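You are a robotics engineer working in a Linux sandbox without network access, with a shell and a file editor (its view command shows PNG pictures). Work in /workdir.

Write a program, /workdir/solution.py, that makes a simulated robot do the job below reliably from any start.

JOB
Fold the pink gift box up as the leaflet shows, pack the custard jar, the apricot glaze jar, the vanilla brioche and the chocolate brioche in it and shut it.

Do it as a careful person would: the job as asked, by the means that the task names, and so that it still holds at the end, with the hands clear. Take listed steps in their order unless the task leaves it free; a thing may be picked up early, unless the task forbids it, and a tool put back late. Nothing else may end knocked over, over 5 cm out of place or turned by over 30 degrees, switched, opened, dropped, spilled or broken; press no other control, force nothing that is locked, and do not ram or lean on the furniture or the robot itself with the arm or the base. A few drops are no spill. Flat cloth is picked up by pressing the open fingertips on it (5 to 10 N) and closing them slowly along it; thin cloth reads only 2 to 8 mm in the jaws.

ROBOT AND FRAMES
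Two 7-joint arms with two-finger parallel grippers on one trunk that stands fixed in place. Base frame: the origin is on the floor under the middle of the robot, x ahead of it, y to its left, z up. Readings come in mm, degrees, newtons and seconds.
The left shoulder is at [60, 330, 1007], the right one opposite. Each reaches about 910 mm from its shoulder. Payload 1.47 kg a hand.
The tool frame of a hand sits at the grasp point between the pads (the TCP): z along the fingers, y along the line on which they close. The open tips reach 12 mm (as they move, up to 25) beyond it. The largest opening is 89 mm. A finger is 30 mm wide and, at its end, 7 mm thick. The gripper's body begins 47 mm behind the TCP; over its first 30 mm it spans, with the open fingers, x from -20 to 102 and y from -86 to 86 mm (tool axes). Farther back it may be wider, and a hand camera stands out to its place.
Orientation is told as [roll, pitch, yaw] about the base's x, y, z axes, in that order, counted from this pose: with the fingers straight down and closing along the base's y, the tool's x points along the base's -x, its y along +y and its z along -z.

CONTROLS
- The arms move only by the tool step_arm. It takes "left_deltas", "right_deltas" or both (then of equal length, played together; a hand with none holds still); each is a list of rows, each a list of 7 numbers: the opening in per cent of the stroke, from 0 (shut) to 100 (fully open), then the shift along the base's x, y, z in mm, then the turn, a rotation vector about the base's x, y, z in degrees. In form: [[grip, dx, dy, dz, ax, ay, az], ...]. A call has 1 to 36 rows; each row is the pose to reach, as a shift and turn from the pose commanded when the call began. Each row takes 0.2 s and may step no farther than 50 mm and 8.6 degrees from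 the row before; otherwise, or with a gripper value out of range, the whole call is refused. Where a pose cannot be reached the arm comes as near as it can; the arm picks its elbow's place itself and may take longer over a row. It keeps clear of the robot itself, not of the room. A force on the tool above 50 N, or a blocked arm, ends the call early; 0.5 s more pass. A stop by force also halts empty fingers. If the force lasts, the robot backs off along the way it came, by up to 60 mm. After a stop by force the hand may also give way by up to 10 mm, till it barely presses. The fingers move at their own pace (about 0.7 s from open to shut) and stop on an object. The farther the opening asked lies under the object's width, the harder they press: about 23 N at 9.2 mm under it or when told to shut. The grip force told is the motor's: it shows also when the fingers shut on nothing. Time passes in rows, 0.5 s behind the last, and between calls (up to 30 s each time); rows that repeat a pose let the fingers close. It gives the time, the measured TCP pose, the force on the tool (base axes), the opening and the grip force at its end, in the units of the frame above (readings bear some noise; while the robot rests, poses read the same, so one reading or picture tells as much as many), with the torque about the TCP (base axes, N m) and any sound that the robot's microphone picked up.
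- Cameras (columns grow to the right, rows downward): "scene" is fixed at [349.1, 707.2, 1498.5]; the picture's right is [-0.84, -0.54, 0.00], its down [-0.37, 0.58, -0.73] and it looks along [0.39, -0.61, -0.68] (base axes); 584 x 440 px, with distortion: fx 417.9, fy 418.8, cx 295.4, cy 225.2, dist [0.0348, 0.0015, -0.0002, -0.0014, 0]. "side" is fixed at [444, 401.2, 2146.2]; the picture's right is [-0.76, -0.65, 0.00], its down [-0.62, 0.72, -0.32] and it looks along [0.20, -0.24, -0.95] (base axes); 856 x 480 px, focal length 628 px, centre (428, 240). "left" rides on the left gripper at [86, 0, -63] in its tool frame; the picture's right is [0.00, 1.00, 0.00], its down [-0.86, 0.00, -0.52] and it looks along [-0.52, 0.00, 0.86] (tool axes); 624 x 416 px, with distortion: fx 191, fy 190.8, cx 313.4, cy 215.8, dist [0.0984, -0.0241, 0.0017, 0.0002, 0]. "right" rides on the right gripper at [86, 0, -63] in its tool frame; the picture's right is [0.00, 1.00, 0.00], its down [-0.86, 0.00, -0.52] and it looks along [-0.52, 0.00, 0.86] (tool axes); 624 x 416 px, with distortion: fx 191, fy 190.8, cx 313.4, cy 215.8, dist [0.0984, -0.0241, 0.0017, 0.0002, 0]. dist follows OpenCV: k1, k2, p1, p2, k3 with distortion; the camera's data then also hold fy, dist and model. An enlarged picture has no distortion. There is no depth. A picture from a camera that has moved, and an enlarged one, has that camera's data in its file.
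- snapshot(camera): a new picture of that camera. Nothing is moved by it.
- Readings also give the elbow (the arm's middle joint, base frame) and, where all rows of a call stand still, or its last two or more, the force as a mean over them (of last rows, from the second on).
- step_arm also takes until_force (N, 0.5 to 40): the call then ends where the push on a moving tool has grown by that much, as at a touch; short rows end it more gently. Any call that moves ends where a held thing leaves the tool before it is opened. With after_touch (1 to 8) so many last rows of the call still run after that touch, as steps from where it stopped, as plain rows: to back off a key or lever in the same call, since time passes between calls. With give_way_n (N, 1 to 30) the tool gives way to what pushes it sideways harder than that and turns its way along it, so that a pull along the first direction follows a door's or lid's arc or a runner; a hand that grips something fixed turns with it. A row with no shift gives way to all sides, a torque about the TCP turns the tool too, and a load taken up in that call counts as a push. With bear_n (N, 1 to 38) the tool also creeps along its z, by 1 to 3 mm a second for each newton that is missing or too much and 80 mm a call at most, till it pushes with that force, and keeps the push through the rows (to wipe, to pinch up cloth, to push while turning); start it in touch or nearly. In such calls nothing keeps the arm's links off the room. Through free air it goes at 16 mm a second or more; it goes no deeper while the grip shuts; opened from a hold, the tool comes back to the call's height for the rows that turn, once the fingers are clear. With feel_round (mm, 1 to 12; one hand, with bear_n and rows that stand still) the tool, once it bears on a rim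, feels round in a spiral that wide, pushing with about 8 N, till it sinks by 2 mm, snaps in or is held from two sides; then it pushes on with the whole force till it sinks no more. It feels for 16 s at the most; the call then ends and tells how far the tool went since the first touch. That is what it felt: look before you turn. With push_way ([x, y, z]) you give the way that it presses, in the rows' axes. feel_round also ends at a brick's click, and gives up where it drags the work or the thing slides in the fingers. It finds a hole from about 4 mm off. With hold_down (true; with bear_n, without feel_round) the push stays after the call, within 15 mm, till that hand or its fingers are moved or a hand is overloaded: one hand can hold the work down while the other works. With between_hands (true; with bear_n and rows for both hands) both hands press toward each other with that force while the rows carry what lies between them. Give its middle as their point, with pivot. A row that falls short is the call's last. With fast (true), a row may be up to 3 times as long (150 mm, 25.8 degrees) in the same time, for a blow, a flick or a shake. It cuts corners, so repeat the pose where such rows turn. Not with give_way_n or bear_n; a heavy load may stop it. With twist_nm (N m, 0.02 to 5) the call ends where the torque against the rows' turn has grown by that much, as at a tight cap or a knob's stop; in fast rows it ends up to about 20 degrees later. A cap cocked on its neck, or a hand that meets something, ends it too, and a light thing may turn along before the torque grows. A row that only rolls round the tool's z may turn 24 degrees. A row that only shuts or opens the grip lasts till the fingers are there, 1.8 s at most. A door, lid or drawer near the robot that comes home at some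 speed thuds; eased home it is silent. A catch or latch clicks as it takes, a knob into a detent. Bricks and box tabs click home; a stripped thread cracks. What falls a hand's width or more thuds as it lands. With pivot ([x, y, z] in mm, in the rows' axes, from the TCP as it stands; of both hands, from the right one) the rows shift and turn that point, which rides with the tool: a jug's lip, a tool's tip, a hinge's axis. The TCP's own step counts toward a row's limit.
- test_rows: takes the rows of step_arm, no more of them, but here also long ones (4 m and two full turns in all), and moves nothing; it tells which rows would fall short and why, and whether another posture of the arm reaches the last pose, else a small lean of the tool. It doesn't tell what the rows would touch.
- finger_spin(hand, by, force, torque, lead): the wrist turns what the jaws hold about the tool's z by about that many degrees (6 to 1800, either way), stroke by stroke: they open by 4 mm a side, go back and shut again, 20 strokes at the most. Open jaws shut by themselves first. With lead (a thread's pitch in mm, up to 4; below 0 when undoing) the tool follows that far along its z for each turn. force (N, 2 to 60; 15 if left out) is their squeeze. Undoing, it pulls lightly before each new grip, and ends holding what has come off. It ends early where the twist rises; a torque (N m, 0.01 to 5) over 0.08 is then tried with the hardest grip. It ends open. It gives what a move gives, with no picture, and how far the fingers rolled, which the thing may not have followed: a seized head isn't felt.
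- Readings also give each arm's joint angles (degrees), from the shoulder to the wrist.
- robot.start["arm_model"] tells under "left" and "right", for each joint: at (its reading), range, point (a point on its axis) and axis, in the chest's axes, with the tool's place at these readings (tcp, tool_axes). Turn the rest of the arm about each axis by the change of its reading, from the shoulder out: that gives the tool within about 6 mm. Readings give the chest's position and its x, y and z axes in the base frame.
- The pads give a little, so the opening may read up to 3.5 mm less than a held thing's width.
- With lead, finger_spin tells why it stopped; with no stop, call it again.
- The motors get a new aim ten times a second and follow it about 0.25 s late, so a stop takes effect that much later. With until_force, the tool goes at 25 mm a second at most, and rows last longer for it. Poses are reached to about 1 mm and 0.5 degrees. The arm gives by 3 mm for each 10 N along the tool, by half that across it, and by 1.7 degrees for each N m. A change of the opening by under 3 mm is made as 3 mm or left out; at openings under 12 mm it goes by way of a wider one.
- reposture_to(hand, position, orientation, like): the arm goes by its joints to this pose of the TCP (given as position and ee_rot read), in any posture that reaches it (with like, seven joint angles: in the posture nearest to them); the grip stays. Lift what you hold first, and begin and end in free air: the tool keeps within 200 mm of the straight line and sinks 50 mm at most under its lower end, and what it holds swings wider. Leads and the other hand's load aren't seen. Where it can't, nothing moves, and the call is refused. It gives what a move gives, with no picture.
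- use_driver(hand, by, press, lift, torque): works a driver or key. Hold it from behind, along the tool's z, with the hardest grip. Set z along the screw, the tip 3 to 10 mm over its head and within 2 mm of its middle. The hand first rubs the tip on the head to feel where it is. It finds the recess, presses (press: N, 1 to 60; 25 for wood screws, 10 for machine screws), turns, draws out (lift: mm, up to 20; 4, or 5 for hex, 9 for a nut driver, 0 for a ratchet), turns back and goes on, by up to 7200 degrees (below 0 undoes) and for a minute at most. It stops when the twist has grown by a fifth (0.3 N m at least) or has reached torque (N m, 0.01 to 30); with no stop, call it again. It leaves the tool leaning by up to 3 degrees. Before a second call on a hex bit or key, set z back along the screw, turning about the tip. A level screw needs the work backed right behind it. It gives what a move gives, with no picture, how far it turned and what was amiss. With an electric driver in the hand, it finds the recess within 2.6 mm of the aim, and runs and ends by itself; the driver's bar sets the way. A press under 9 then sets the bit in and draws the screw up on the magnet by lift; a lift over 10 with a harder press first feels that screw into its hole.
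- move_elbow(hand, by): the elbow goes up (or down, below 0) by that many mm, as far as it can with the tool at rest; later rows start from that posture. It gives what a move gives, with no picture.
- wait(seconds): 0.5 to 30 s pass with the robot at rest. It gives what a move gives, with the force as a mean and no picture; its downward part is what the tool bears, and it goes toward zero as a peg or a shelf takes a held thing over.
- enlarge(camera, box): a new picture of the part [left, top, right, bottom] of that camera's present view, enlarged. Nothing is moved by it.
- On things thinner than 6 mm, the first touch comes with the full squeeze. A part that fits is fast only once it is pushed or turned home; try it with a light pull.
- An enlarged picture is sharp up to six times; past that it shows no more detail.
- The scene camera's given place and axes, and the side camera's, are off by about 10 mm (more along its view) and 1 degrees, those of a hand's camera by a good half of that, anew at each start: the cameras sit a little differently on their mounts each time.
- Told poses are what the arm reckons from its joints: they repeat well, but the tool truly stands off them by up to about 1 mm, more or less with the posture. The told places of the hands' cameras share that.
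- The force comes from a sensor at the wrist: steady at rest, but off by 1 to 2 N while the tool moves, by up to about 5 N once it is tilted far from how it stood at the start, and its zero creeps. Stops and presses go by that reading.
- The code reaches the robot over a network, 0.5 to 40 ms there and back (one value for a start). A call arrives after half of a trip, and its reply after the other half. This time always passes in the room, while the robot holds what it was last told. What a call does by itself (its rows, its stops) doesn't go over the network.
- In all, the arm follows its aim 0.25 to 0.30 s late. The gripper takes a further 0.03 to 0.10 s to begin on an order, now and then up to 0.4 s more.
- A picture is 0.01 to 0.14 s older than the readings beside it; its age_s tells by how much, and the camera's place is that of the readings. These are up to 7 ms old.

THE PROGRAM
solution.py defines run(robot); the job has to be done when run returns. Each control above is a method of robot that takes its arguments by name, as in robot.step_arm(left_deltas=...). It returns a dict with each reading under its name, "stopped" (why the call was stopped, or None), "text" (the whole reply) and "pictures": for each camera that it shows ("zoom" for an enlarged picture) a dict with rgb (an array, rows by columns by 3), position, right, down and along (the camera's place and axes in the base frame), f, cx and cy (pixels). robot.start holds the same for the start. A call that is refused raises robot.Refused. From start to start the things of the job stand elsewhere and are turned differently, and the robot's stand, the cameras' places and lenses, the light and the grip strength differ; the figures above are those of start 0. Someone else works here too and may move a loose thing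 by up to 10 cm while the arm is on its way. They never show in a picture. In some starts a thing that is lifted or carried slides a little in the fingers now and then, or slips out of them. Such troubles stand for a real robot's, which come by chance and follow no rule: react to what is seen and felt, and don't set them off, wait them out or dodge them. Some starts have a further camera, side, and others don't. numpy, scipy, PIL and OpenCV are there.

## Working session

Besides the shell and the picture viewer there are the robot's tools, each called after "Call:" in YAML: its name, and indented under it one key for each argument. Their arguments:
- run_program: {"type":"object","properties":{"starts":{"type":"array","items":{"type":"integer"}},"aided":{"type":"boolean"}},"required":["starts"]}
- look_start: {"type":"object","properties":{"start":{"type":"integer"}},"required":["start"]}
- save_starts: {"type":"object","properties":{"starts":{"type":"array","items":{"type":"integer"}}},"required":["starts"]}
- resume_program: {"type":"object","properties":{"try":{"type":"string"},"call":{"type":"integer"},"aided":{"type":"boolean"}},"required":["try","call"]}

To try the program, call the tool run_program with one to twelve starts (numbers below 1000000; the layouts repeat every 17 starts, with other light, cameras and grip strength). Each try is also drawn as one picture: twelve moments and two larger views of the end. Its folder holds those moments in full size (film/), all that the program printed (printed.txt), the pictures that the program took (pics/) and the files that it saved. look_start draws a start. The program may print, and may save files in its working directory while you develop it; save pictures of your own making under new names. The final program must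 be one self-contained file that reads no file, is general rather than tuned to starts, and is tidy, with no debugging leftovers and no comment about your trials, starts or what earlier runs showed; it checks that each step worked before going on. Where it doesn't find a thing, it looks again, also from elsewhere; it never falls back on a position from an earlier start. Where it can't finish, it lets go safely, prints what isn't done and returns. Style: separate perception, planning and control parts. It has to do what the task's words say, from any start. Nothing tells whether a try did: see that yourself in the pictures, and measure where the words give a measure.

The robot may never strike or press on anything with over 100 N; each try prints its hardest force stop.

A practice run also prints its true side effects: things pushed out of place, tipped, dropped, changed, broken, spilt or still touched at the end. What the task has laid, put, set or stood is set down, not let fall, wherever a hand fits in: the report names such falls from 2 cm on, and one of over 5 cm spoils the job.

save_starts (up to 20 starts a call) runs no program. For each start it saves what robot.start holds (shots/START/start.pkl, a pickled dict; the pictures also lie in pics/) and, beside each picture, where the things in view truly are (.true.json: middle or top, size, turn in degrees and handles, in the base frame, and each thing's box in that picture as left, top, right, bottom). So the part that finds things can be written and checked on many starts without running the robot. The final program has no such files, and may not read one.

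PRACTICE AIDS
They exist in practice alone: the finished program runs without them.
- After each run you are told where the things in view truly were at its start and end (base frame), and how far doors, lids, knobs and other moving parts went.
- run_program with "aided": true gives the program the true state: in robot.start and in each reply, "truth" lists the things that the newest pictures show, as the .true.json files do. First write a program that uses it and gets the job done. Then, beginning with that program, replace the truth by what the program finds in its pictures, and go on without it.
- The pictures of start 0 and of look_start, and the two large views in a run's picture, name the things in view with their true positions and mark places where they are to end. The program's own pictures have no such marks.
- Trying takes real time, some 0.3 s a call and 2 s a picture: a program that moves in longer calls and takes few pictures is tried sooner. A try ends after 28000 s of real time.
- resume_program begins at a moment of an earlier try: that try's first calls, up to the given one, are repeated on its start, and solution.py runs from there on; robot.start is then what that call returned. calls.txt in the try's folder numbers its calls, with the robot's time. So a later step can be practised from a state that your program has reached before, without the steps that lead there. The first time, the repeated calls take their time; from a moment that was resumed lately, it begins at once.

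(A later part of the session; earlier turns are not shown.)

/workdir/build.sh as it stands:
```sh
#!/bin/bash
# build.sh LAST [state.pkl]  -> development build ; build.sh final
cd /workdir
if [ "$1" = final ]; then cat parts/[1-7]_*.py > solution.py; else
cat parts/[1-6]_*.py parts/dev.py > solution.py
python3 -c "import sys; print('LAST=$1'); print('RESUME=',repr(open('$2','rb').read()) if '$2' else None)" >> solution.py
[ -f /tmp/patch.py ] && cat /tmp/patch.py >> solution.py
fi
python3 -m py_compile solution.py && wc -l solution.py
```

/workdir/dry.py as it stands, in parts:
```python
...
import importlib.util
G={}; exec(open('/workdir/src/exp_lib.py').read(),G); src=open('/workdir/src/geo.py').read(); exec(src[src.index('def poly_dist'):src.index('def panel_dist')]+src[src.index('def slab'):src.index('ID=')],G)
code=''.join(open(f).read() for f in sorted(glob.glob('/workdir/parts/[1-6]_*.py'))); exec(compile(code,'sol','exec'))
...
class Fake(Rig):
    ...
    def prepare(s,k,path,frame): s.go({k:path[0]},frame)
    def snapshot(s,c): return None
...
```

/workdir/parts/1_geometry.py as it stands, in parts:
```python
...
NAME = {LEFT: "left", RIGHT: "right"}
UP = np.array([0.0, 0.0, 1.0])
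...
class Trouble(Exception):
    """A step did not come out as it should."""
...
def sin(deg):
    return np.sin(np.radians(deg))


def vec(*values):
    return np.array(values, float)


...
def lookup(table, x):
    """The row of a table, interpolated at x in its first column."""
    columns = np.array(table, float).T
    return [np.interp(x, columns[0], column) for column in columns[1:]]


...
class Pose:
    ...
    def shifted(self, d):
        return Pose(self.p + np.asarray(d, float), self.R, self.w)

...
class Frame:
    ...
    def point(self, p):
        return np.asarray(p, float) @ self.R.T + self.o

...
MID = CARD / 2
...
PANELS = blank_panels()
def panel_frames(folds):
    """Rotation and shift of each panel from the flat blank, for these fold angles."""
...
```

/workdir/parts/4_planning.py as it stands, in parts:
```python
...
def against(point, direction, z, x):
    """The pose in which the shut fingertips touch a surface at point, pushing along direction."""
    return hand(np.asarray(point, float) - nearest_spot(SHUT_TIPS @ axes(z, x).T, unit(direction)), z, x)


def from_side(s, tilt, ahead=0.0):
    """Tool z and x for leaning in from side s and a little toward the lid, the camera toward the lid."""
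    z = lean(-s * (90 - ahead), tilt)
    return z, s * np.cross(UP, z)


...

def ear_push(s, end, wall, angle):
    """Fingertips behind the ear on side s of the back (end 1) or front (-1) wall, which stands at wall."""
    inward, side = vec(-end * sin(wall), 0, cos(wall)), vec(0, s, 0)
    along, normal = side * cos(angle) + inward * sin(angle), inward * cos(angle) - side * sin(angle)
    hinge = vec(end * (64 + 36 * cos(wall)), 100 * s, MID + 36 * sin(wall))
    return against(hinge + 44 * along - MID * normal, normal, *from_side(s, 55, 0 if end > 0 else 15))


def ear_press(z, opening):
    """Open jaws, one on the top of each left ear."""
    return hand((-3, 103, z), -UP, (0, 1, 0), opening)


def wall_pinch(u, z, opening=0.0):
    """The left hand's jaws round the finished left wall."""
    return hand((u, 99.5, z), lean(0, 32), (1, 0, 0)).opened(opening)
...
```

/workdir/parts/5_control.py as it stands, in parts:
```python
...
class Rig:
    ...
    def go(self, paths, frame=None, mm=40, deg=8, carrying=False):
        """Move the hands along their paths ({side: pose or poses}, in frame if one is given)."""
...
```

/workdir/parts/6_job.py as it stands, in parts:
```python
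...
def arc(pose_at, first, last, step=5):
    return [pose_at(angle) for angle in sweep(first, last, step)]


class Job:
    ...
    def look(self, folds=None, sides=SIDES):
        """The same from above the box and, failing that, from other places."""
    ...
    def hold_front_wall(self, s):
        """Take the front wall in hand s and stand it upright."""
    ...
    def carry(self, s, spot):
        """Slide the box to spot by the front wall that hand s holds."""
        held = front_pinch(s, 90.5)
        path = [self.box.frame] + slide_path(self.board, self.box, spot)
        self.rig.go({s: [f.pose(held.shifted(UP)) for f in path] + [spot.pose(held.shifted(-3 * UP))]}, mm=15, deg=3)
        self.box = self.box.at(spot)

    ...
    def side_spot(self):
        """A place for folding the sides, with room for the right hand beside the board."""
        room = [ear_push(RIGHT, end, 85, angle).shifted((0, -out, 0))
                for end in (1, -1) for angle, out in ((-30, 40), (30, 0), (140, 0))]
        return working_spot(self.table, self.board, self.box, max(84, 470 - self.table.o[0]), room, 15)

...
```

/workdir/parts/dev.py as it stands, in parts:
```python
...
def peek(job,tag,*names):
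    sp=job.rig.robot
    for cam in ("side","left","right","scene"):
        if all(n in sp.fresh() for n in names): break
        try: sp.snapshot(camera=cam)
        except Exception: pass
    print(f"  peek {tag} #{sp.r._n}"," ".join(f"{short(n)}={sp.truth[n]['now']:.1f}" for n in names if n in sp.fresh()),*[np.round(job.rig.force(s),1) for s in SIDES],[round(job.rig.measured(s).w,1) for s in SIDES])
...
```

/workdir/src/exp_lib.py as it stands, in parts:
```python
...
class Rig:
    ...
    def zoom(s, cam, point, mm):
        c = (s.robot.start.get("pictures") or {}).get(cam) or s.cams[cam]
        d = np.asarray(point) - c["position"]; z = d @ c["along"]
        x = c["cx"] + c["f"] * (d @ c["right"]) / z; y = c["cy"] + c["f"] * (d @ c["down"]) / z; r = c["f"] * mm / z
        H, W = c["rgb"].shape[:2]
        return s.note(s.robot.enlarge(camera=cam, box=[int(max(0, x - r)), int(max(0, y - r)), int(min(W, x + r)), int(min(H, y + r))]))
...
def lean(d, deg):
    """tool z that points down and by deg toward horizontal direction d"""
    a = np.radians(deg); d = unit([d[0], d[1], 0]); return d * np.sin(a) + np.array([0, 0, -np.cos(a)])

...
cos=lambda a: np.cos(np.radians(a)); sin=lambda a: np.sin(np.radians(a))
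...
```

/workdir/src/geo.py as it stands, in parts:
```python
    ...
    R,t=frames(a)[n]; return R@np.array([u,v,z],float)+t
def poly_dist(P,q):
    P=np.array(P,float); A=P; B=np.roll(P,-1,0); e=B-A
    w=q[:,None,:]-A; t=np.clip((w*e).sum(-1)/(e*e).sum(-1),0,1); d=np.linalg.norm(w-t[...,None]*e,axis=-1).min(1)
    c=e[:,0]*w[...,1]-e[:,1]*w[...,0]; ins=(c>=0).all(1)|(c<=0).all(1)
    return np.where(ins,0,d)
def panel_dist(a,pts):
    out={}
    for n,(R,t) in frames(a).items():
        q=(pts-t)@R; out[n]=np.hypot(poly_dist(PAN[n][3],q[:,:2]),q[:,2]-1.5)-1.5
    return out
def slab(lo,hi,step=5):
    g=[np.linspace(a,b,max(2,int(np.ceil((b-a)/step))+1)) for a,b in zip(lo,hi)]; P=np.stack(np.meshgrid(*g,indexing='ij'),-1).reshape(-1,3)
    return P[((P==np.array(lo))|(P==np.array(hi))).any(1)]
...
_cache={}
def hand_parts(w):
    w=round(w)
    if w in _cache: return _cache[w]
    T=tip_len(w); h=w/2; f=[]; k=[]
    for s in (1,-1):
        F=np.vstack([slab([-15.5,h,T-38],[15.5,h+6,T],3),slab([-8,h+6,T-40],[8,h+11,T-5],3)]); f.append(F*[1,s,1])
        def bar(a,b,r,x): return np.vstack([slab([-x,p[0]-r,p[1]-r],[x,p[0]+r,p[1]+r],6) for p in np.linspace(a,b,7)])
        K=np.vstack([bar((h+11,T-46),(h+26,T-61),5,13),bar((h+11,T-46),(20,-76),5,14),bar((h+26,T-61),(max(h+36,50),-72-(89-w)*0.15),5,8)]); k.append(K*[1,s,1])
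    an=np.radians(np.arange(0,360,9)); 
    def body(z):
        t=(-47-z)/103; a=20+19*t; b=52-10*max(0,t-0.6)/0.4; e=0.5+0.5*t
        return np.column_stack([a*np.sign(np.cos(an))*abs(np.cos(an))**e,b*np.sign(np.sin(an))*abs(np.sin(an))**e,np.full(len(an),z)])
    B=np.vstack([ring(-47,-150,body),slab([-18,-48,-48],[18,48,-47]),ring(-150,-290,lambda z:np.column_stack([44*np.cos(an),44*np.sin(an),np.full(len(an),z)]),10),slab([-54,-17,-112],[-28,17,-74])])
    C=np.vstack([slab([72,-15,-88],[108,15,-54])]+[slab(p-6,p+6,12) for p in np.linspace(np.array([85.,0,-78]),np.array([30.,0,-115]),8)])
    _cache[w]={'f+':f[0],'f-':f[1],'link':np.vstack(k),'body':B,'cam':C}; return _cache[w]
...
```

Call:
resume_program:
  try: "052_start1"
  call: 109
  aided: true

```text
start 1: the program ran to its end; ended at 327 s after 59 calls; force stops 0; side effects: none; picture: runs/054_start1/film.png
truly, at the start (base frame, mm): pink gift box middle [588.0, 241.0, 741.0], turned -142.0 degrees; custard jar middle [520.0, -201.0, 774.0], turned -140.0 degrees; pink gift box inside top [591.0, 238.0, 743.0], turned -142.0 degrees; apricot glaze jar middle [647.0, -213.0, 774.0], turned -140.0 degrees; vanilla brioche middle [589.0, -144.0, 774.0], turned 40.0 degrees; chocolate brioche middle [577.0, -271.0, 774.0], turned 40.0 degrees; pink gift box right wall top middle [447.0, 132.0, 741.0], turned to 0.0 degrees (shut 90.0, open 0.0); pink gift box right outer wall middle [478.0, 156.0, 741.0], turned to 0.0 degrees (shut 90.0, open 0.0); pink gift box right inner wall middle [417.0, 109.0, 741.0], turned to 0.0 degrees (shut 90.0, open 0.0); pink gift box right front ear middle [427.0, 240.0, 741.0], turned to -0.0 degrees (shut 90.0, open 0.0); pink gift box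 right back ear middle [546.0, 84.0, 741.0], turned to 0.0 degrees (shut 90.0, open 0.0); pink gift box front wall middle [528.0, 319.0, 741.0], turned to 0.0 degrees (shut 90.0, open 0.0); pink gift box back wall middle [649.0, 162.0, 741.0], turned to -0.0 degrees (shut 90.0, open 0.0); pink gift box right lid wing middle [615.0, 11.0, 741.0], turned to 0.0 degrees (shut 90.0, open 0.0); small serving board middle [583.0, -207.0, 746.0], turned -140.0 degrees; pink gift box lid middle [709.0, 84.0, 741.0], turned to 0.0 degrees (shut 90.0, open 0.0)
truly, at the end (base frame, mm): pink gift box middle [496.0, 206.0, 741.0], turned -90.0 degrees; custard jar middle [520.0, -201.0, 774.0], turned -140.0 degrees; pink gift box inside top [500.0, 206.0, 743.0], turned -90.0 degrees; apricot glaze jar middle [647.0, -213.0, 774.0], turned -140.0 degrees; vanilla brioche middle [589.0, -144.0, 774.0], turned 40.0 degrees; chocolate brioche middle [577.0, -271.0, 774.0], turned 40.0 degrees; pink gift box left lid wing middle [578.0, 317.0, 876.0], turned to 43.6 degrees (shut 90.0, open 0.0); pink gift box tuck flap middle [620.0, 206.0, 961.0], turned to -0.0 degrees (shut 90.0, open 0.0); pink gift box right front ear middle [425.0, 77.0, 775.0], turned to 0.3 degrees (shut 90.0, open 0.0); pink gift box right lid wing middle [595.0, 87.0, 871.0], turned to 0.0 degrees (shut 90.0, open 0.0); pink gift box left front ear middle [453.0, 310.0, 781.0], turned to 82.9 degrees (shut 90.0, open 0.0); pink gift box lid middle [595.0, 206.0, 870.0], turned to -0.2 degrees (shut 90.0, open 0.0); pink gift box left back ear middle [541.0, 310.0, 782.0], turned to 81.3 degrees (shut 90.0, open 0.0); pink gift box front wall middle [425.0, 206.0, 776.0], turned to 78.0 degrees (shut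 90.0, open 0.0); pink gift box right outer wall middle [496.0, 67.0, 742.0], turned to 0.5 degrees (shut 90.0, open 0.0); pink gift box right wall top middle [496.0, 28.0, 742.0], turned to 0.1 degrees (shut 90.0, open 0.0)
truly, parts that move: pink gift box right wall top turns from 90 (shut) to 0 (open) degrees: 0 at the start, 0 to 0.1 on the way, 0.1 at the end; pink gift box right outer wall turns from 90 (shut) to 0 (open) degrees: 0 at the start, 0 to 0.6 on the way, 0.5 at the end; pink gift box right inner wall turns from 90 (shut) to 0 (open) degrees: 0 at the start, 0 to 0 on the way, -0 at the end; pink gift box right front ear turns from 90 (shut) to 0 (open) degrees: -0 at the start, -0 to 2.3 on the way, 0.3 at the end; pink gift box right back ear turns from 90 (shut) to 0 (open) degrees: 0 at the start, -1.1 to 0 on the way, -1.1 at the end; pink gift box front wall turns from 90 (shut) to 0 (open) degrees: 0 at the start, -4.8 to 131.2 on the way, 78 at the end; pink gift box back wall turns from 90 (shut) to 0 (open) degrees: -0 at the start, -1 to 138.6 on the way, 74.8 at the end; pink gift box right lid wing turns from 90 (shut) to 0 (open) degrees: 0 at the start, 0 to 0 on the way, 0 at the end
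   f6 step L1244 back=76 lid=1 Lfe=0 [0 0 0] [0 0 4] 88 3
  see #15 box 497.5,205.8,0.1 ag0.88/423 err(0.5,-1.2,0.1) back=76/76 lid=0/1 Lfe=0/0 Lbe=-1
   f7 step L1405 back=76 lid=1 Lw=9 Lbe=-1 [-1 -1  0] [-1 -2  5] 0 3
   f8 step L1406 back=76 Lw=9 Lbe=-1 [-2  0  0] [0 0 3] 0 3
   f9 step L1407 back=75 lid=-0 Lw=75 Lbe=136 Lfe=0 [-2  2  1] [ 0 -3  5] 0 3
   f10 step L1409 Lw=44 Lbe=81 Lfe=0 [-1  0  0] [ 0 -2  4] 0 3
   f11 step L1405 back=75 lid=-0 Lfe=0 [-1  0  0] [ 1 -1  3] 0 3
   f12 step L1406 back=75 Lbe=81 Lfe=0 [-1 -1  0] [ 0 -1  4] 0 3
   f13 step L1407 back=75 Lw=44 Lbe=81 Lfe=141 [0 0 1] [ 0 -2  4] 0 3
   f14 step L1409 back=75 Lbe=81 Lfe=83 [-1  0  0] [ 0 -2  4] 0 3
   f15 step L1411 back=75 Lw=44 Lbe=81 Lfe=83 [-1  0  0] [ 0 -1  4] 0 3
   f16 step L1386 back=75 Lw=44 Lbe=81 Lfe=83 [-1  0  0] [0 0 0] 0 40
   f17 step L1387 lid=-0 Lw=44 Lbe=81 Lfe=83 [-1  0  0] [0 0 0] 0 40
   f18 step L1244 lid=-0 Lw=44 Lbe=81 Lfe=83 [0 0 0] [ 0  0 -1] 88 80
   f19 repo L1244 lid=-0 Lw=44 Lbe=81 Lfe=83 [0 0 0] [ 0  0 -1] 88 80
  see #60 box 496.5,203.8,0.0 ag0.89/688 err(0.5,-2.2,0.0) front=79/78 back=75 lid=-1/-0 Lfe=81/83 Lbe=79/81 (Lw=9/44)
== 4 done: folding the left ears resume 59 t=327
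```

```bash
cd /workdir; ls runs/054_start1/pics/*zoom.png | head -20 | xargs -n1 basename | tr '\n' ' '; python3 - <<'E'
import glob
from PIL import Image
fs=sorted(glob.glob('/workdir/runs/054_start1/pics/*zoom.png'))[2:8]
m=Image.new('RGB',(1500,750))
for i,f in enumerate(fs): m.paste(Image.open(f).convert('RGB').resize((500,375)).point(lambda v:int(255*(v/255)**0.7)),((i%3)*500,(i//3)*375))
m.save('/workdir/view/s.png')
E
```

```text
136_zoom.png 147_zoom.png 151_zoom.png 153_zoom.png 157_zoom.png 161_zoom.png 164_zoom.png 168_zoom.png 172_zoom.png 175_zoom.png 180_zoom.png 183_zoom.png 186_zoom.png 189_zoom.png 192_zoom.png 195_zoom.png 199_zoom.png 
```

View /workdir/view/s.png

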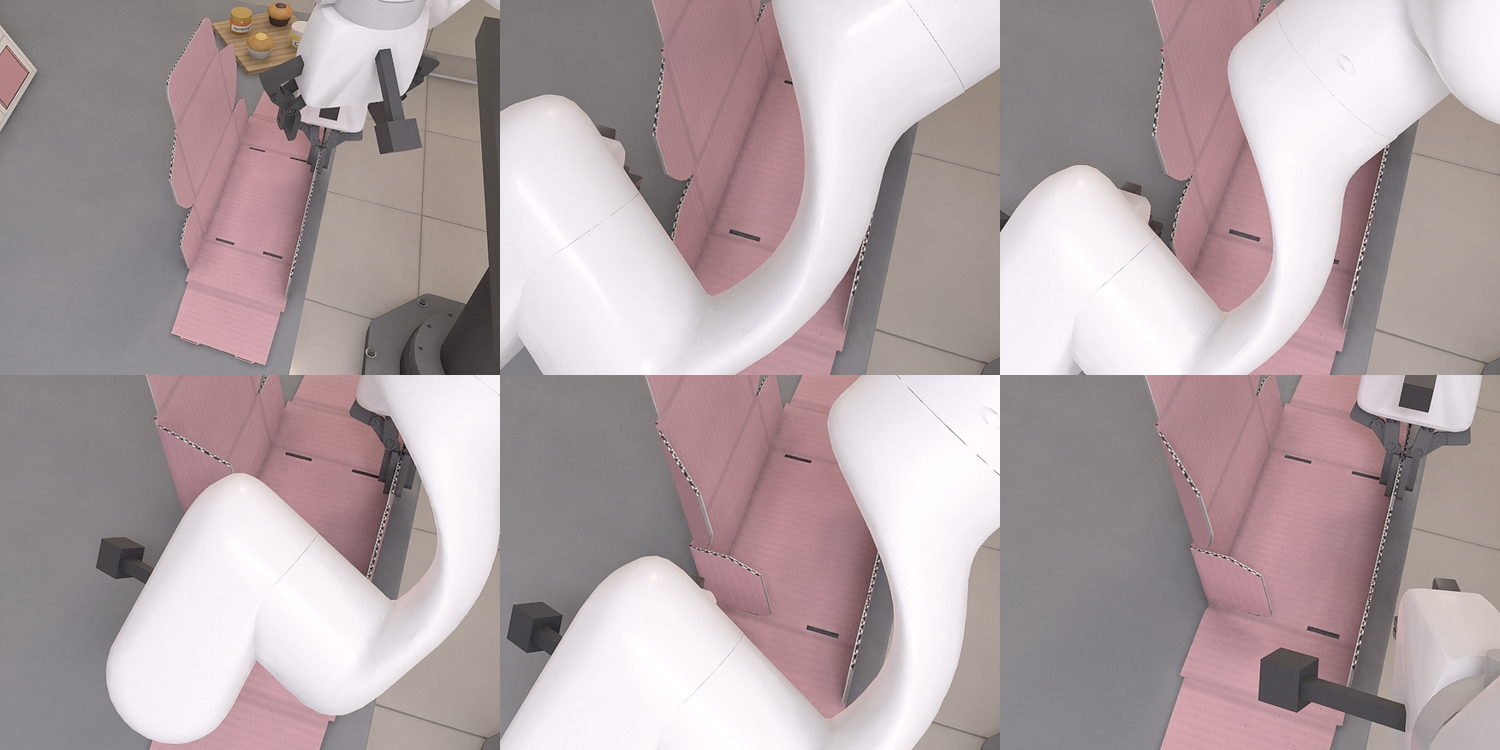

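```bash
cd /workdir; cat > /tmp/patch.py <<'E'
def fold_ears(self,s):
    rig=self.rig
    self.hold_front_wall(-s); self.carry(-s, self.side_spot())
    self.look({"back": 4, "lid": 4, ("back ear", s): 10, ("front ear", s): 5}, [s])
    frame, out = self.box.frame, vec(0, 45 * s, 0)
    push = functools.partial(ear_push, s, 1, self.box["back"]); first=-25
    rig.prepare(s, [push(first).shifted(out + 110 * UP), push(first), push(70), push(142)], frame)
    rig.go({s: [push(first).shifted(out), push(first)]}, frame)
    for a in (0,20,40,60,85,110,140):
        rig.go({s:arc(push,first,a,8)},frame,mm=12); first=a
        rig.snapshot("right"); peek(self,str(a),("wing",1),("back ear",1),"back")
    raise Trouble("end")
Job.fold_ears=fold_ears
E
./build.sh 4 runs/052_start1/state3.pkl
```

```text
1737 solution.py
```

Call:
resume_program:
  try: "052_start1"
  call: 109
  aided: true

```text
start 1: the program ran to its end; ended at 285 s after 33 calls; force stops 0; side effects: giftbox front is still touched; giftbox left back ear is still touched; picture: runs/055_start1/film.png
truly, at the start (base frame, mm): pink gift box middle [588.0, 241.0, 741.0], turned -142.0 degrees; custard jar middle [520.0, -201.0, 774.0], turned -140.0 degrees; pink gift box inside top [591.0, 238.0, 743.0], turned -142.0 degrees; apricot glaze jar middle [647.0, -213.0, 774.0], turned -140.0 degrees; vanilla brioche middle [589.0, -144.0, 774.0], turned 40.0 degrees; chocolate brioche middle [577.0, -271.0, 774.0], turned 40.0 degrees; pink gift box right wall top middle [447.0, 132.0, 741.0], turned to 0.0 degrees (shut 90.0, open 0.0); pink gift box right outer wall middle [478.0, 156.0, 741.0], turned to 0.0 degrees (shut 90.0, open 0.0); pink gift box right inner wall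 middle [417.0, 109.0, 741.0], turned to 0.0 degrees (shut 90.0, open 0.0); pink gift box right front ear middle [427.0, 240.0, 741.0], turned to -0.0 degrees (shut 90.0, open 0.0); pink gift box right back ear middle [546.0, 84.0, 741.0], turned to 0.0 degrees (shut 90.0, open 0.0); pink gift box front wall middle [528.0, 319.0, 741.0], turned to 0.0 degrees (shut 90.0, open 0.0); pink gift box back wall middle [649.0, 162.0, 741.0], turned to -0.0 degrees (shut 90.0, open 0.0); pink gift box right lid wing middle [615.0, 11.0, 741.0], turned to 0.0 degrees (shut 90.0, open 0.0); small serving board middle [583.0, -207.0, 746.0], turned -140.0 degrees; pink gift box lid middle [709.0, 84.0, 741.0], turned to 0.0 degrees (shut 90.0, open 0.0)
truly, at the end (base frame, mm): pink gift box middle [498.0, 205.0, 741.0], turned -91.0 degrees; custard jar middle [520.0, -201.0, 774.0], turned -140.0 degrees; pink gift box inside top [502.0, 205.0, 743.0], turned -91.0 degrees; apricot glaze jar middle [647.0, -213.0, 774.0], turned -140.0 degrees; vanilla brioche middle [589.0, -144.0, 774.0], turned 40.0 degrees; chocolate brioche middle [577.0, -271.0, 774.0], turned 40.0 degrees; pink gift box left back ear middle [553.0, 282.0, 779.0], turned to 139.2 degrees (shut 90.0, open 0.0); pink gift box front wall middle [434.0, 206.0, 777.0], turned to 90.0 degrees (shut 90.0, open 0.0); pink gift box right front ear middle [433.0, 77.0, 776.0], turned to 0.3 degrees (shut 90.0, open 0.0); pink gift box left outer wall middle [499.0, 344.0, 742.0], turned to 0.1 degrees (shut 90.0, open 0.0); pink gift box back wall middle [571.0, 204.0, 776.0], turned to 75.5 degrees (shut 90.0, open 0.0); pink gift box left front ear middle [435.0, 334.0, 776.0], turned to 0.3 degrees (shut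 90.0, open 0.0); pink gift box left wall top middle [499.0, 383.0, 742.0], turned to -0.0 degrees (shut 90.0, open 0.0); pink gift box left lid wing middle [593.0, 322.0, 872.0], turned to 7.5 degrees (shut 90.0, open 0.0); pink gift box right outer wall middle [496.0, 66.0, 742.0], turned to 0.4 degrees (shut 90.0, open 0.0); pink gift box lid middle [595.0, 204.0, 871.0], turned to -0.1 degrees (shut 90.0, open 0.0)
truly, parts that move: pink gift box right wall top turns from 90 (shut) to 0 (open) degrees: 0 at the start, 0 to 0.1 on the way, 0.1 at the end; pink gift box right outer wall turns from 90 (shut) to 0 (open) degrees: 0 at the start, 0 to 0.8 on the way, 0.4 at the end; pink gift box right inner wall turns from 90 (shut) to 0 (open) degrees: 0 at the start, 0 to 0 on the way, -0 at the end; pink gift box right front ear turns from 90 (shut) to 0 (open) degrees: -0 at the start, -0 to 0.3 on the way, 0.3 at the end; pink gift box right back ear turns from 90 (shut) to 0 (open) degrees: 0 at the start, -1.1 to 0 on the way, -1.1 at the end; pink gift box front wall turns from 90 (shut) to 0 (open) degrees: 0 at the start, 0 to 94 on the way, 90 at the end; pink gift box back wall turns from 90 (shut) to 0 (open) degrees: -0 at the start, -0 to 93 on the way, 75.5 at the end; pink gift box right lid wing turns from 90 (shut) to 0 (open) degrees: 0 at the start, 0 to 0 on the way, 0 at the end
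  see #13 box 499.3,205.8,0.5 ag1.00/431 err(3.3,-1.2,0.5) back=78/76 lid=-1/1 Lfe=-1/0 Lbe=-1
  peek 0 #18 Lw=8.7 Lbe=1.1 back=76.0 [-1.2 -0.6  0.2] [-0.8 -0.8  4.5] [0.0, 2.9]
  peek 20 #24 Lw=8.7 Lbe=10.5 [-0.3  0.3  0. ] [-1.1 -1.1  4.6] [0.0, 3.3]
  peek 40 #26 Lw=8.7 Lbe=23.3 back=93.0 [-0.1  0.9 -0.5] [-1.  -1.2  4.3] [0.0, 3.3]
  peek 60 #28 Lw=8.7 Lbe=49.4 back=92.6 [-0.7  0.9 -0.5] [-1.1 -1.8  3.8] [0.0, 3.3]
  peek 85 #30 Lw=21.0 Lbe=73.0 back=92.2 [ 0.9  5.6 -0.1] [-1.6 -4.2  5.2] [0.0, 3.3]
  peek 110 #32 Lw=7.5 Lbe=109.8 back=86.3 [-0.8  0.8  0. ] [-0.7 -2.3  4.3] [0.0, 3.3]
  peek 140 #34 Lw=7.5 Lbe=139.2 back=75.5 [-1.5  0.3  0.9] [-0.7 -2.4  4.3] [0.0, 3.3]
TROUBLE folding the left ears end line [1736]
```

```bash
cd /workdir; python3 - <<'E'
import glob
from PIL import Image
fs=sorted(glob.glob('/workdir/runs/055_start1/pics/*right.png'))[-8:]
m=Image.new('RGB',(1600,800))
for i,f in enumerate(fs): m.paste(Image.open(f).convert('RGB').crop((250,0,550,300)).resize((400,400)).point(lambda v:int(255*(v/255)**0.7)),((i%4)*400,(i//4)*400))
m.save('/workdir/view/s.png'); print(fs)
E
```

```text
['/workdir/runs/055_start1/pics/155_right.png', '/workdir/runs/055_start1/pics/157_right.png', '/workdir/runs/055_start1/pics/160_right.png', '/workdir/runs/055_start1/pics/163_right.png', '/workdir/runs/055_start1/pics/165_right.png', '/workdir/runs/055_start1/pics/167_right.png', '/workdir/runs/055_start1/pics/169_right.png', '/workdir/runs/055_start1/pics/171_right.png']
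```

View /workdir/view/s.png

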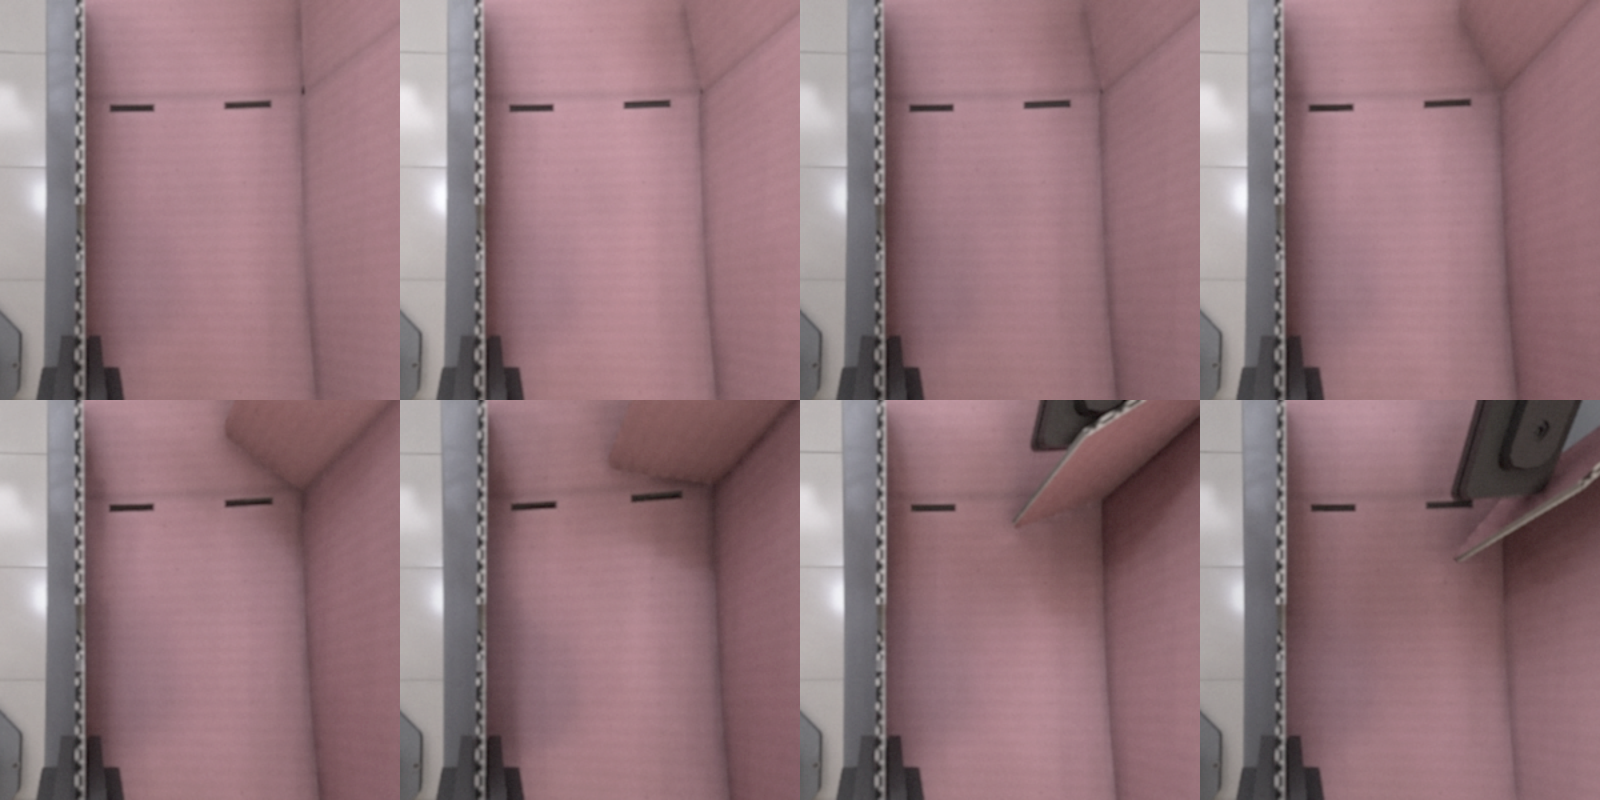

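```bash
cd /workdir; cat > /tmp/o.py <<'E'
import sys,glob,numpy as np
G={}; exec(open('/workdir/src/exp_lib.py').read(),G); src=open('/workdir/src/geo.py').read(); exec(src[src.index('def poly_dist'):src.index('def panel_dist')]+src[src.index('def slab'):src.index('ID=')],G)
exec(''.join(open(f).read() for f in sorted(glob.glob('/workdir/parts/[1-4]_*.py'))))
def short(k): return k if isinstance(k,str) else NAME[k[1]][0].upper()+"".join(w[0] for w in k[0].split())
def near(q,folds,lim=14,skip=()):
    out=[]
    for part,P in G['hand_parts'](q.w).items():
        X=P@q.R.T+q.p
        for n,(R,t) in panel_frames(folds).items():
            L=(X-t)@R; d=(np.hypot(G['poly_dist'](PANELS[n][3],L[:,:2]),L[:,2]-1.5)-1.5).min()
            if d<lim and not (part[0]=='f' and short(n) in skip): out.append(f"{part}/{short(n)}:{d:.0f}")
    return " ".join(out)
E
cat > /tmp/a.py <<'E'
exec(open('/tmp/o.py').read())
def ear(s,end,wall,angle,h,att):
    inward, side = vec(-end * sin(wall), 0, cos(wall)), vec(0, s, 0)
    along, normal = side * cos(angle) + inward * sin(angle), inward * cos(angle) - side * sin(angle)
    hinge = vec(end * (64 + h * cos(wall)), 100 * s, MID + h * sin(wall))
    return against(hinge + 42 * along - MID * normal, normal, *att)
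for name,h,att in (("now",36,from_side(1,55,0)),("65",28,from_side(1,65,0)),("65+6",28,from_side(1,65,6)),("top72",34,(lean(-90,72),(0,-1,0)))):
    print(name)
    for b in (-20,0,20,45,70,90,110,125,142):
        w=np.interp(b,[-5,15,80,110,140],[76,92,92,86,76])
        print("  ",b,near(ear(1,1,w,b,h,att),{"back":w,"front":90,("wing",1):10,("back ear",1):b},skip=("Lbe",)))
E
python3 /tmp/a.py
```

```text
now
   -20 
   0 link/Lbe:13
   20 
   45 body/Lw:12
   70 body/Lw:5
   90 body/Lw:13
   110 
   125 
   142 cam/Lw:12
65
   -20 link/Lbe:12
   0 link/Lbe:11 body/Li:13
   20 body/Li:7
   45 f-/Lo:14 body/Li:4
   70 f-/Lo:12 body/Li:3
   90 f-/Lo:13 body/Lt:9 body/Li:4
   110 body/Lo:7 body/Lt:7 body/Li:9
   125 body/Lo:11
   142 body/Lo:13
65+6
   -20 link/Lbe:13
   0 link/Lbe:11 body/Li:9
   20 body/Li:7
   45 f-/Lo:14 body/Li:5
   70 f-/Lo:12 body/Li:3
   90 f-/Lo:13 body/Lt:9 body/Li:4
   110 body/Lo:7 body/Lt:7 body/Li:9
   125 body/Lo:11
   142 body/Lo:13
top72
   -20 
   0 body/Li:8
   20 f+/Lo:14 f-/Lo:14 body/Li:7
   45 f+/Lo:9 f-/Lo:9 body/Li:3
   70 f+/Lo:6 f-/Lo:6 body/Li:-0 cam/Lw:9
   90 f+/bottom:9 f+/Lo:7 f-/bottom:9 f-/Lo:7 body/Li:1
   110 f+/bottom:11 f+/Lo:12 f-/bottom:11 f-/Lo:12 body/Li:4
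   125 body/Lt:12 body/Li:10
   142 link/Lw:14 body/Lw:9
```

```bash
cd /workdir; python3 - <<'E'
p='parts/4_planning.py'; s=open(p).read()
a=s.index("def ear_push"); b=s.index("def ear_press")
s=s[:a]+'''def ear_push(s, end, wall, angle):
    """Fingertips behind the ear on side s of the back (end 1) or front (-1) wall, which rests at wall.

    The back wall, which no hand holds, gives way up to about upright while its ear is pushed toward the front.
    """
    ahead = 15
    if end > 0:
        wall, ahead = lookup([(-5, wall, 0), (15, 91, 0), (45, 91, 7), (85, 91, 7), (110, 86, 2), (140, wall, 0)], angle)
    inward, side = vec(-end * sin(wall), 0, cos(wall)), vec(0, s, 0)
    along, normal = side * cos(angle) + inward * sin(angle), inward * cos(angle) - side * sin(angle)
    hinge = vec(end * (64 + 32 * cos(wall)), 100 * s, MID + 32 * sin(wall))
    return against(hinge + 42 * along - MID * normal, normal, *from_side(s, 59, ahead))


'''+s[b:]
open(p,'w').write(s)
E
cat > /tmp/a.py <<'E'
exec(open('/tmp/o.py').read())
for b in (-25,0,20,45,70,90,110,125,142):
    w=np.interp(b,[-5,15,80,110,140],[76,93,93,87,76])
    print("  ",b,near(ear_push(1,1,76,b),{"back":w,"front":90,("wing",1):10,("back ear",1):b},18,skip=("Lbe",)),"|",near(ear_push(1,-1,90,b),{"back":76,"front":90,("wing",1):10,("back ear",1):82,("front ear",1):b},skip=("Lfe",)))
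E
python3 /tmp/a.py; python3 dry.py 7 8 10 12 13 14
```

```text
   -25 link/Lbe:13 | link/Lfe:12
   0 link/Lbe:12 | 
   20 link/Lbe:18 | 
   45 body/Li:18 | 
   70 f-/Lo:17 body/Lw:13 body/Li:16 | 
   90 f-/Lo:17 body/Lw:12 body/Li:16 | f+/Lbe:8 f-/Lbe:8
   110  | f+/Lbe:9 f-/Lbe:8
   125  | 
   142  | link/Lfe:12
7 folding the right wall
  rig.grip({s: 0})                                                       l.f front:-2 | l.link front:4
  rig.go({s: [front_pinch(s, 90.5), front_pinch(s, 90.5).shifted((0, 0,  l.f front:-1 | l.link front:3 Lt:5 Li:5
  rig.go({s: frame.pose(lift(first).backed(60)), -s: tilted}, deg=3)     l.f front:-1 Lt:2 Li:-1 Lfe:3 Lo:6 | l.link front:4 Lfe:2 Lo:-0 Lt:-1 Li:-1
  rig.go({-s: held}, deg=3)                                              l.f front:-1 Li:4 | l.link front:4 Lfe:3 Lo:2 Lt:-1 Li:-1
  rig.go({s: arc(roll, 0, 180)}, frame, mm=8)                            r.f Rfe:1 Rbe:4 | hand hand:-13 | r.link Rfe:7
  rig.grip({s: 4})                                                       r.f Rfe:-1 Rbe:-0 | r.link Rfe:0 | hand hand:1
  rig.shift(s, -7 * UP, mm=2)                                            r.f Rfe:-1 Rbe:-0 | r.link Rfe:-1 | r.body front:5 | hand hand:-0
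  rig.grip({s: 40})                                                      r.body front:5 | hand hand:-0
  rig.shift(s, frame.R @ (-40, 0, 90))                                   hand hand:-3
  self.rig.go({s: [f.pose(held.shifted(UP)) for f in path] + [spot.pose( l.f front:-1 | l.link front:-1
  self.rig.grip({s: 40})                                                 l.link Lt:5 Li:5
  self.rig.go({s: front_pinch(s, 88, 40, 170)}, self.box.frame)          hand hand:-21
  self.rig.fly({s: LOOK[s] for s in sides}, above)                       hand hand:5
8 packing the custard jar
  rig.go({RIGHT: [grasp_pose(p, 0, item.tilt, item.squeeze) for p in rou r.body front:1 | r.cam lid:-0 tuck:-0
  rig.feel(RIGHT, -28 * UP, 2)                                           r.link Lt:5 Li:5 | r.body front:-1 Lt:4 Li:4 | r.cam lid:-0
  rig.grip({RIGHT: item.width + 9})                                      r.link Lfe:2 Lo:0 Lt:-1 Li:-1 | r.body front:-1 Lt:4 Li:4 | r.cam lid:-0
  rig.go({RIGHT: [grasp_pose(p, 0, item.tilt, item.width + 9) for p in ( r.link Lo:3 Lt:-1 Li:-1 | r.body front:0 Lt:7 Li:7 | r.cam lid:-1 tuck:1
10 packing the vanilla brioche
  rig.go({RIGHT: [grasp_pose(p, 0, item.tilt, item.squeeze) for p in rou r.link Li:4 Lt:4
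  rig.feel(RIGHT, -28 * UP, 2)                                           r.link front:6 Lfe:5 Lo:7 Lt:0 Li:0 | r.body front:4
  rig.grip({RIGHT: item.width + 9})                                      r.link front:6 Lfe:-1 Lo:-1 Lt:-1 Li:-1 | r.body front:4
  rig.go({RIGHT: [grasp_pose(p, 0, item.tilt, item.width + 9) for p in ( r.link Lfe:5 Lo:4 Lt:-0 Li:-1
12 folding the tuck flap
  rig.grip({LEFT: 0})                                                    l.f Lfe:-1 Lbe:6 Lo:-1 Lt:-1 Li:-1 | l.link Lo:4 Lt:4 Li:4
  rig.shift(LEFT, -3 * UP)                                               l.f Lfe:-1 Lbe:4 Lo:-1 Lt:-1 Li:-1 | l.link Lfe:7 Lo:1 Lt:1 Li:1
  rig.grip({RIGHT: 0})                                                   r.f tuck:-1
  rig.go({RIGHT: over}, frame, mm=10)                                    r.f lid:-1 tuck:-1 Rw:-1 | r.link lid:-1 Rw:-1 | r.body Rw:-1
  rig.go({RIGHT: back}, frame)                                           r.f lid:-1 tuck:-1 Rw:-1 | r.link lid:-1 Rw:-1 | r.body Rw:-1
13 folding the lid's wings
  rig.grip({s: 0 for s in SIDES})                                        l.f Lw:-1 | r.f Rw:-1
  rig.go(bend, frame, mm=10)                                             l.f Lw:-1 | r.f Rw:-1
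  rig.go(fold, frame, mm=10)                                             l.f Lw:-1 | r.f Rw:-1
14 shutting the lid
  rig.go({s: lid_corner(s, lid, gap=6) for s in SIDES}, frame, mm=6)     l.f lid:6 Lw:-1 | r.f lid:6 Rw:-1
  rig.go({s: arc(functools.partial(lid_corner, s), lid, 52) for s in SID l.f lid:-1 tuck:-1 Lw:-1 | l.link lid:-1 tuck:-1 Lw:1 | l.body tuck:-1 | r.f tuck:-1 Rw:-1 lid:-1 | r.link lid:-1 tuck:-1 Rw:1 | r.body tuck:-1
  rig.go({s: [lid_corner(s, 52, opening, out=8) for opening in (50, 65,  l.link tuck:-1 | l.body tuck:-1 | r.link tuck:-1 | r.body tuck:-1
  rig.go({RIGHT: [lid_corner(RIGHT, 52, 80, 25, out) for out in (12, 110 r.link tuck:-1 lid:7 Rw:4 | r.body tuck:0 | r.f Rw:-1
  rig.go({LEFT: lid_corner(LEFT, 52, 80, out=8), RIGHT: ready.shifted((- l.f lid:-1
  rig.go({RIGHT: arc(lambda a: tuck_push(52, a, 33), 60, 119, 8)}, frame r.f tuck:-1 | r.link tuck:-1
  rig.go({LEFT: arc(lambda a: lid_corner(LEFT, a, 80, out=8), 52, 69, 4) l.f lid:-1 Lw:-1 | l.link lid:-1 tuck:-1 Lw:-1 | l.body lid:1 tuck:3 Lw:7 | r.f front:1 tuck:-1 | r.link tuck:-1
  rig.shift(RIGHT, frame.R @ (-40, -20, 20), mm=10)                      r.f tuck:1 | r.link tuck:3
  rig.go({RIGHT: [rig.aim[RIGHT].shifted(50 * UP)] + [frame.pose(lid_pre r.f tuck:-1 lid:-1 | r.link lid:-1 tuck:-1
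  rig.go({RIGHT: lid_press(74)}, frame, mm=3)                            r.f lid:-0 tuck:-1 | r.link lid:-1 tuck:-1 | r.body tuck:3
  rig.go({LEFT: [lid_corner(LEFT, 69, 80, 30, 8), lid_corner(LEFT, 69, 8 l.f lid:-1 Lw:0 tuck:4 | l.link lid:-1 tuck:-0 Lw:4
  rig.go({RIGHT: arc(lid_press, 74, 85, 3)}, frame, mm=4)                r.f tuck:-1 lid:7 | r.link lid:-1 tuck:-1 | r.body lid:4 tuck:-1
  rig.feel(RIGHT, frame.pose(lid_press(90, 12)).p - rig.aim[RIGHT].p, 15 r.link tuck:-1 | r.body lid:2 tuck:-1
  rig.shift(RIGHT, 20 * UP, mm=5)                                        r.f tuck:-1 | r.link lid:4 tuck:-1 | r.body lid:6 tuck:-1
  rig.shift(RIGHT, 100 * UP)                                             r.f tuck:-1 lid:-1 | r.link lid:5 tuck:-1
```

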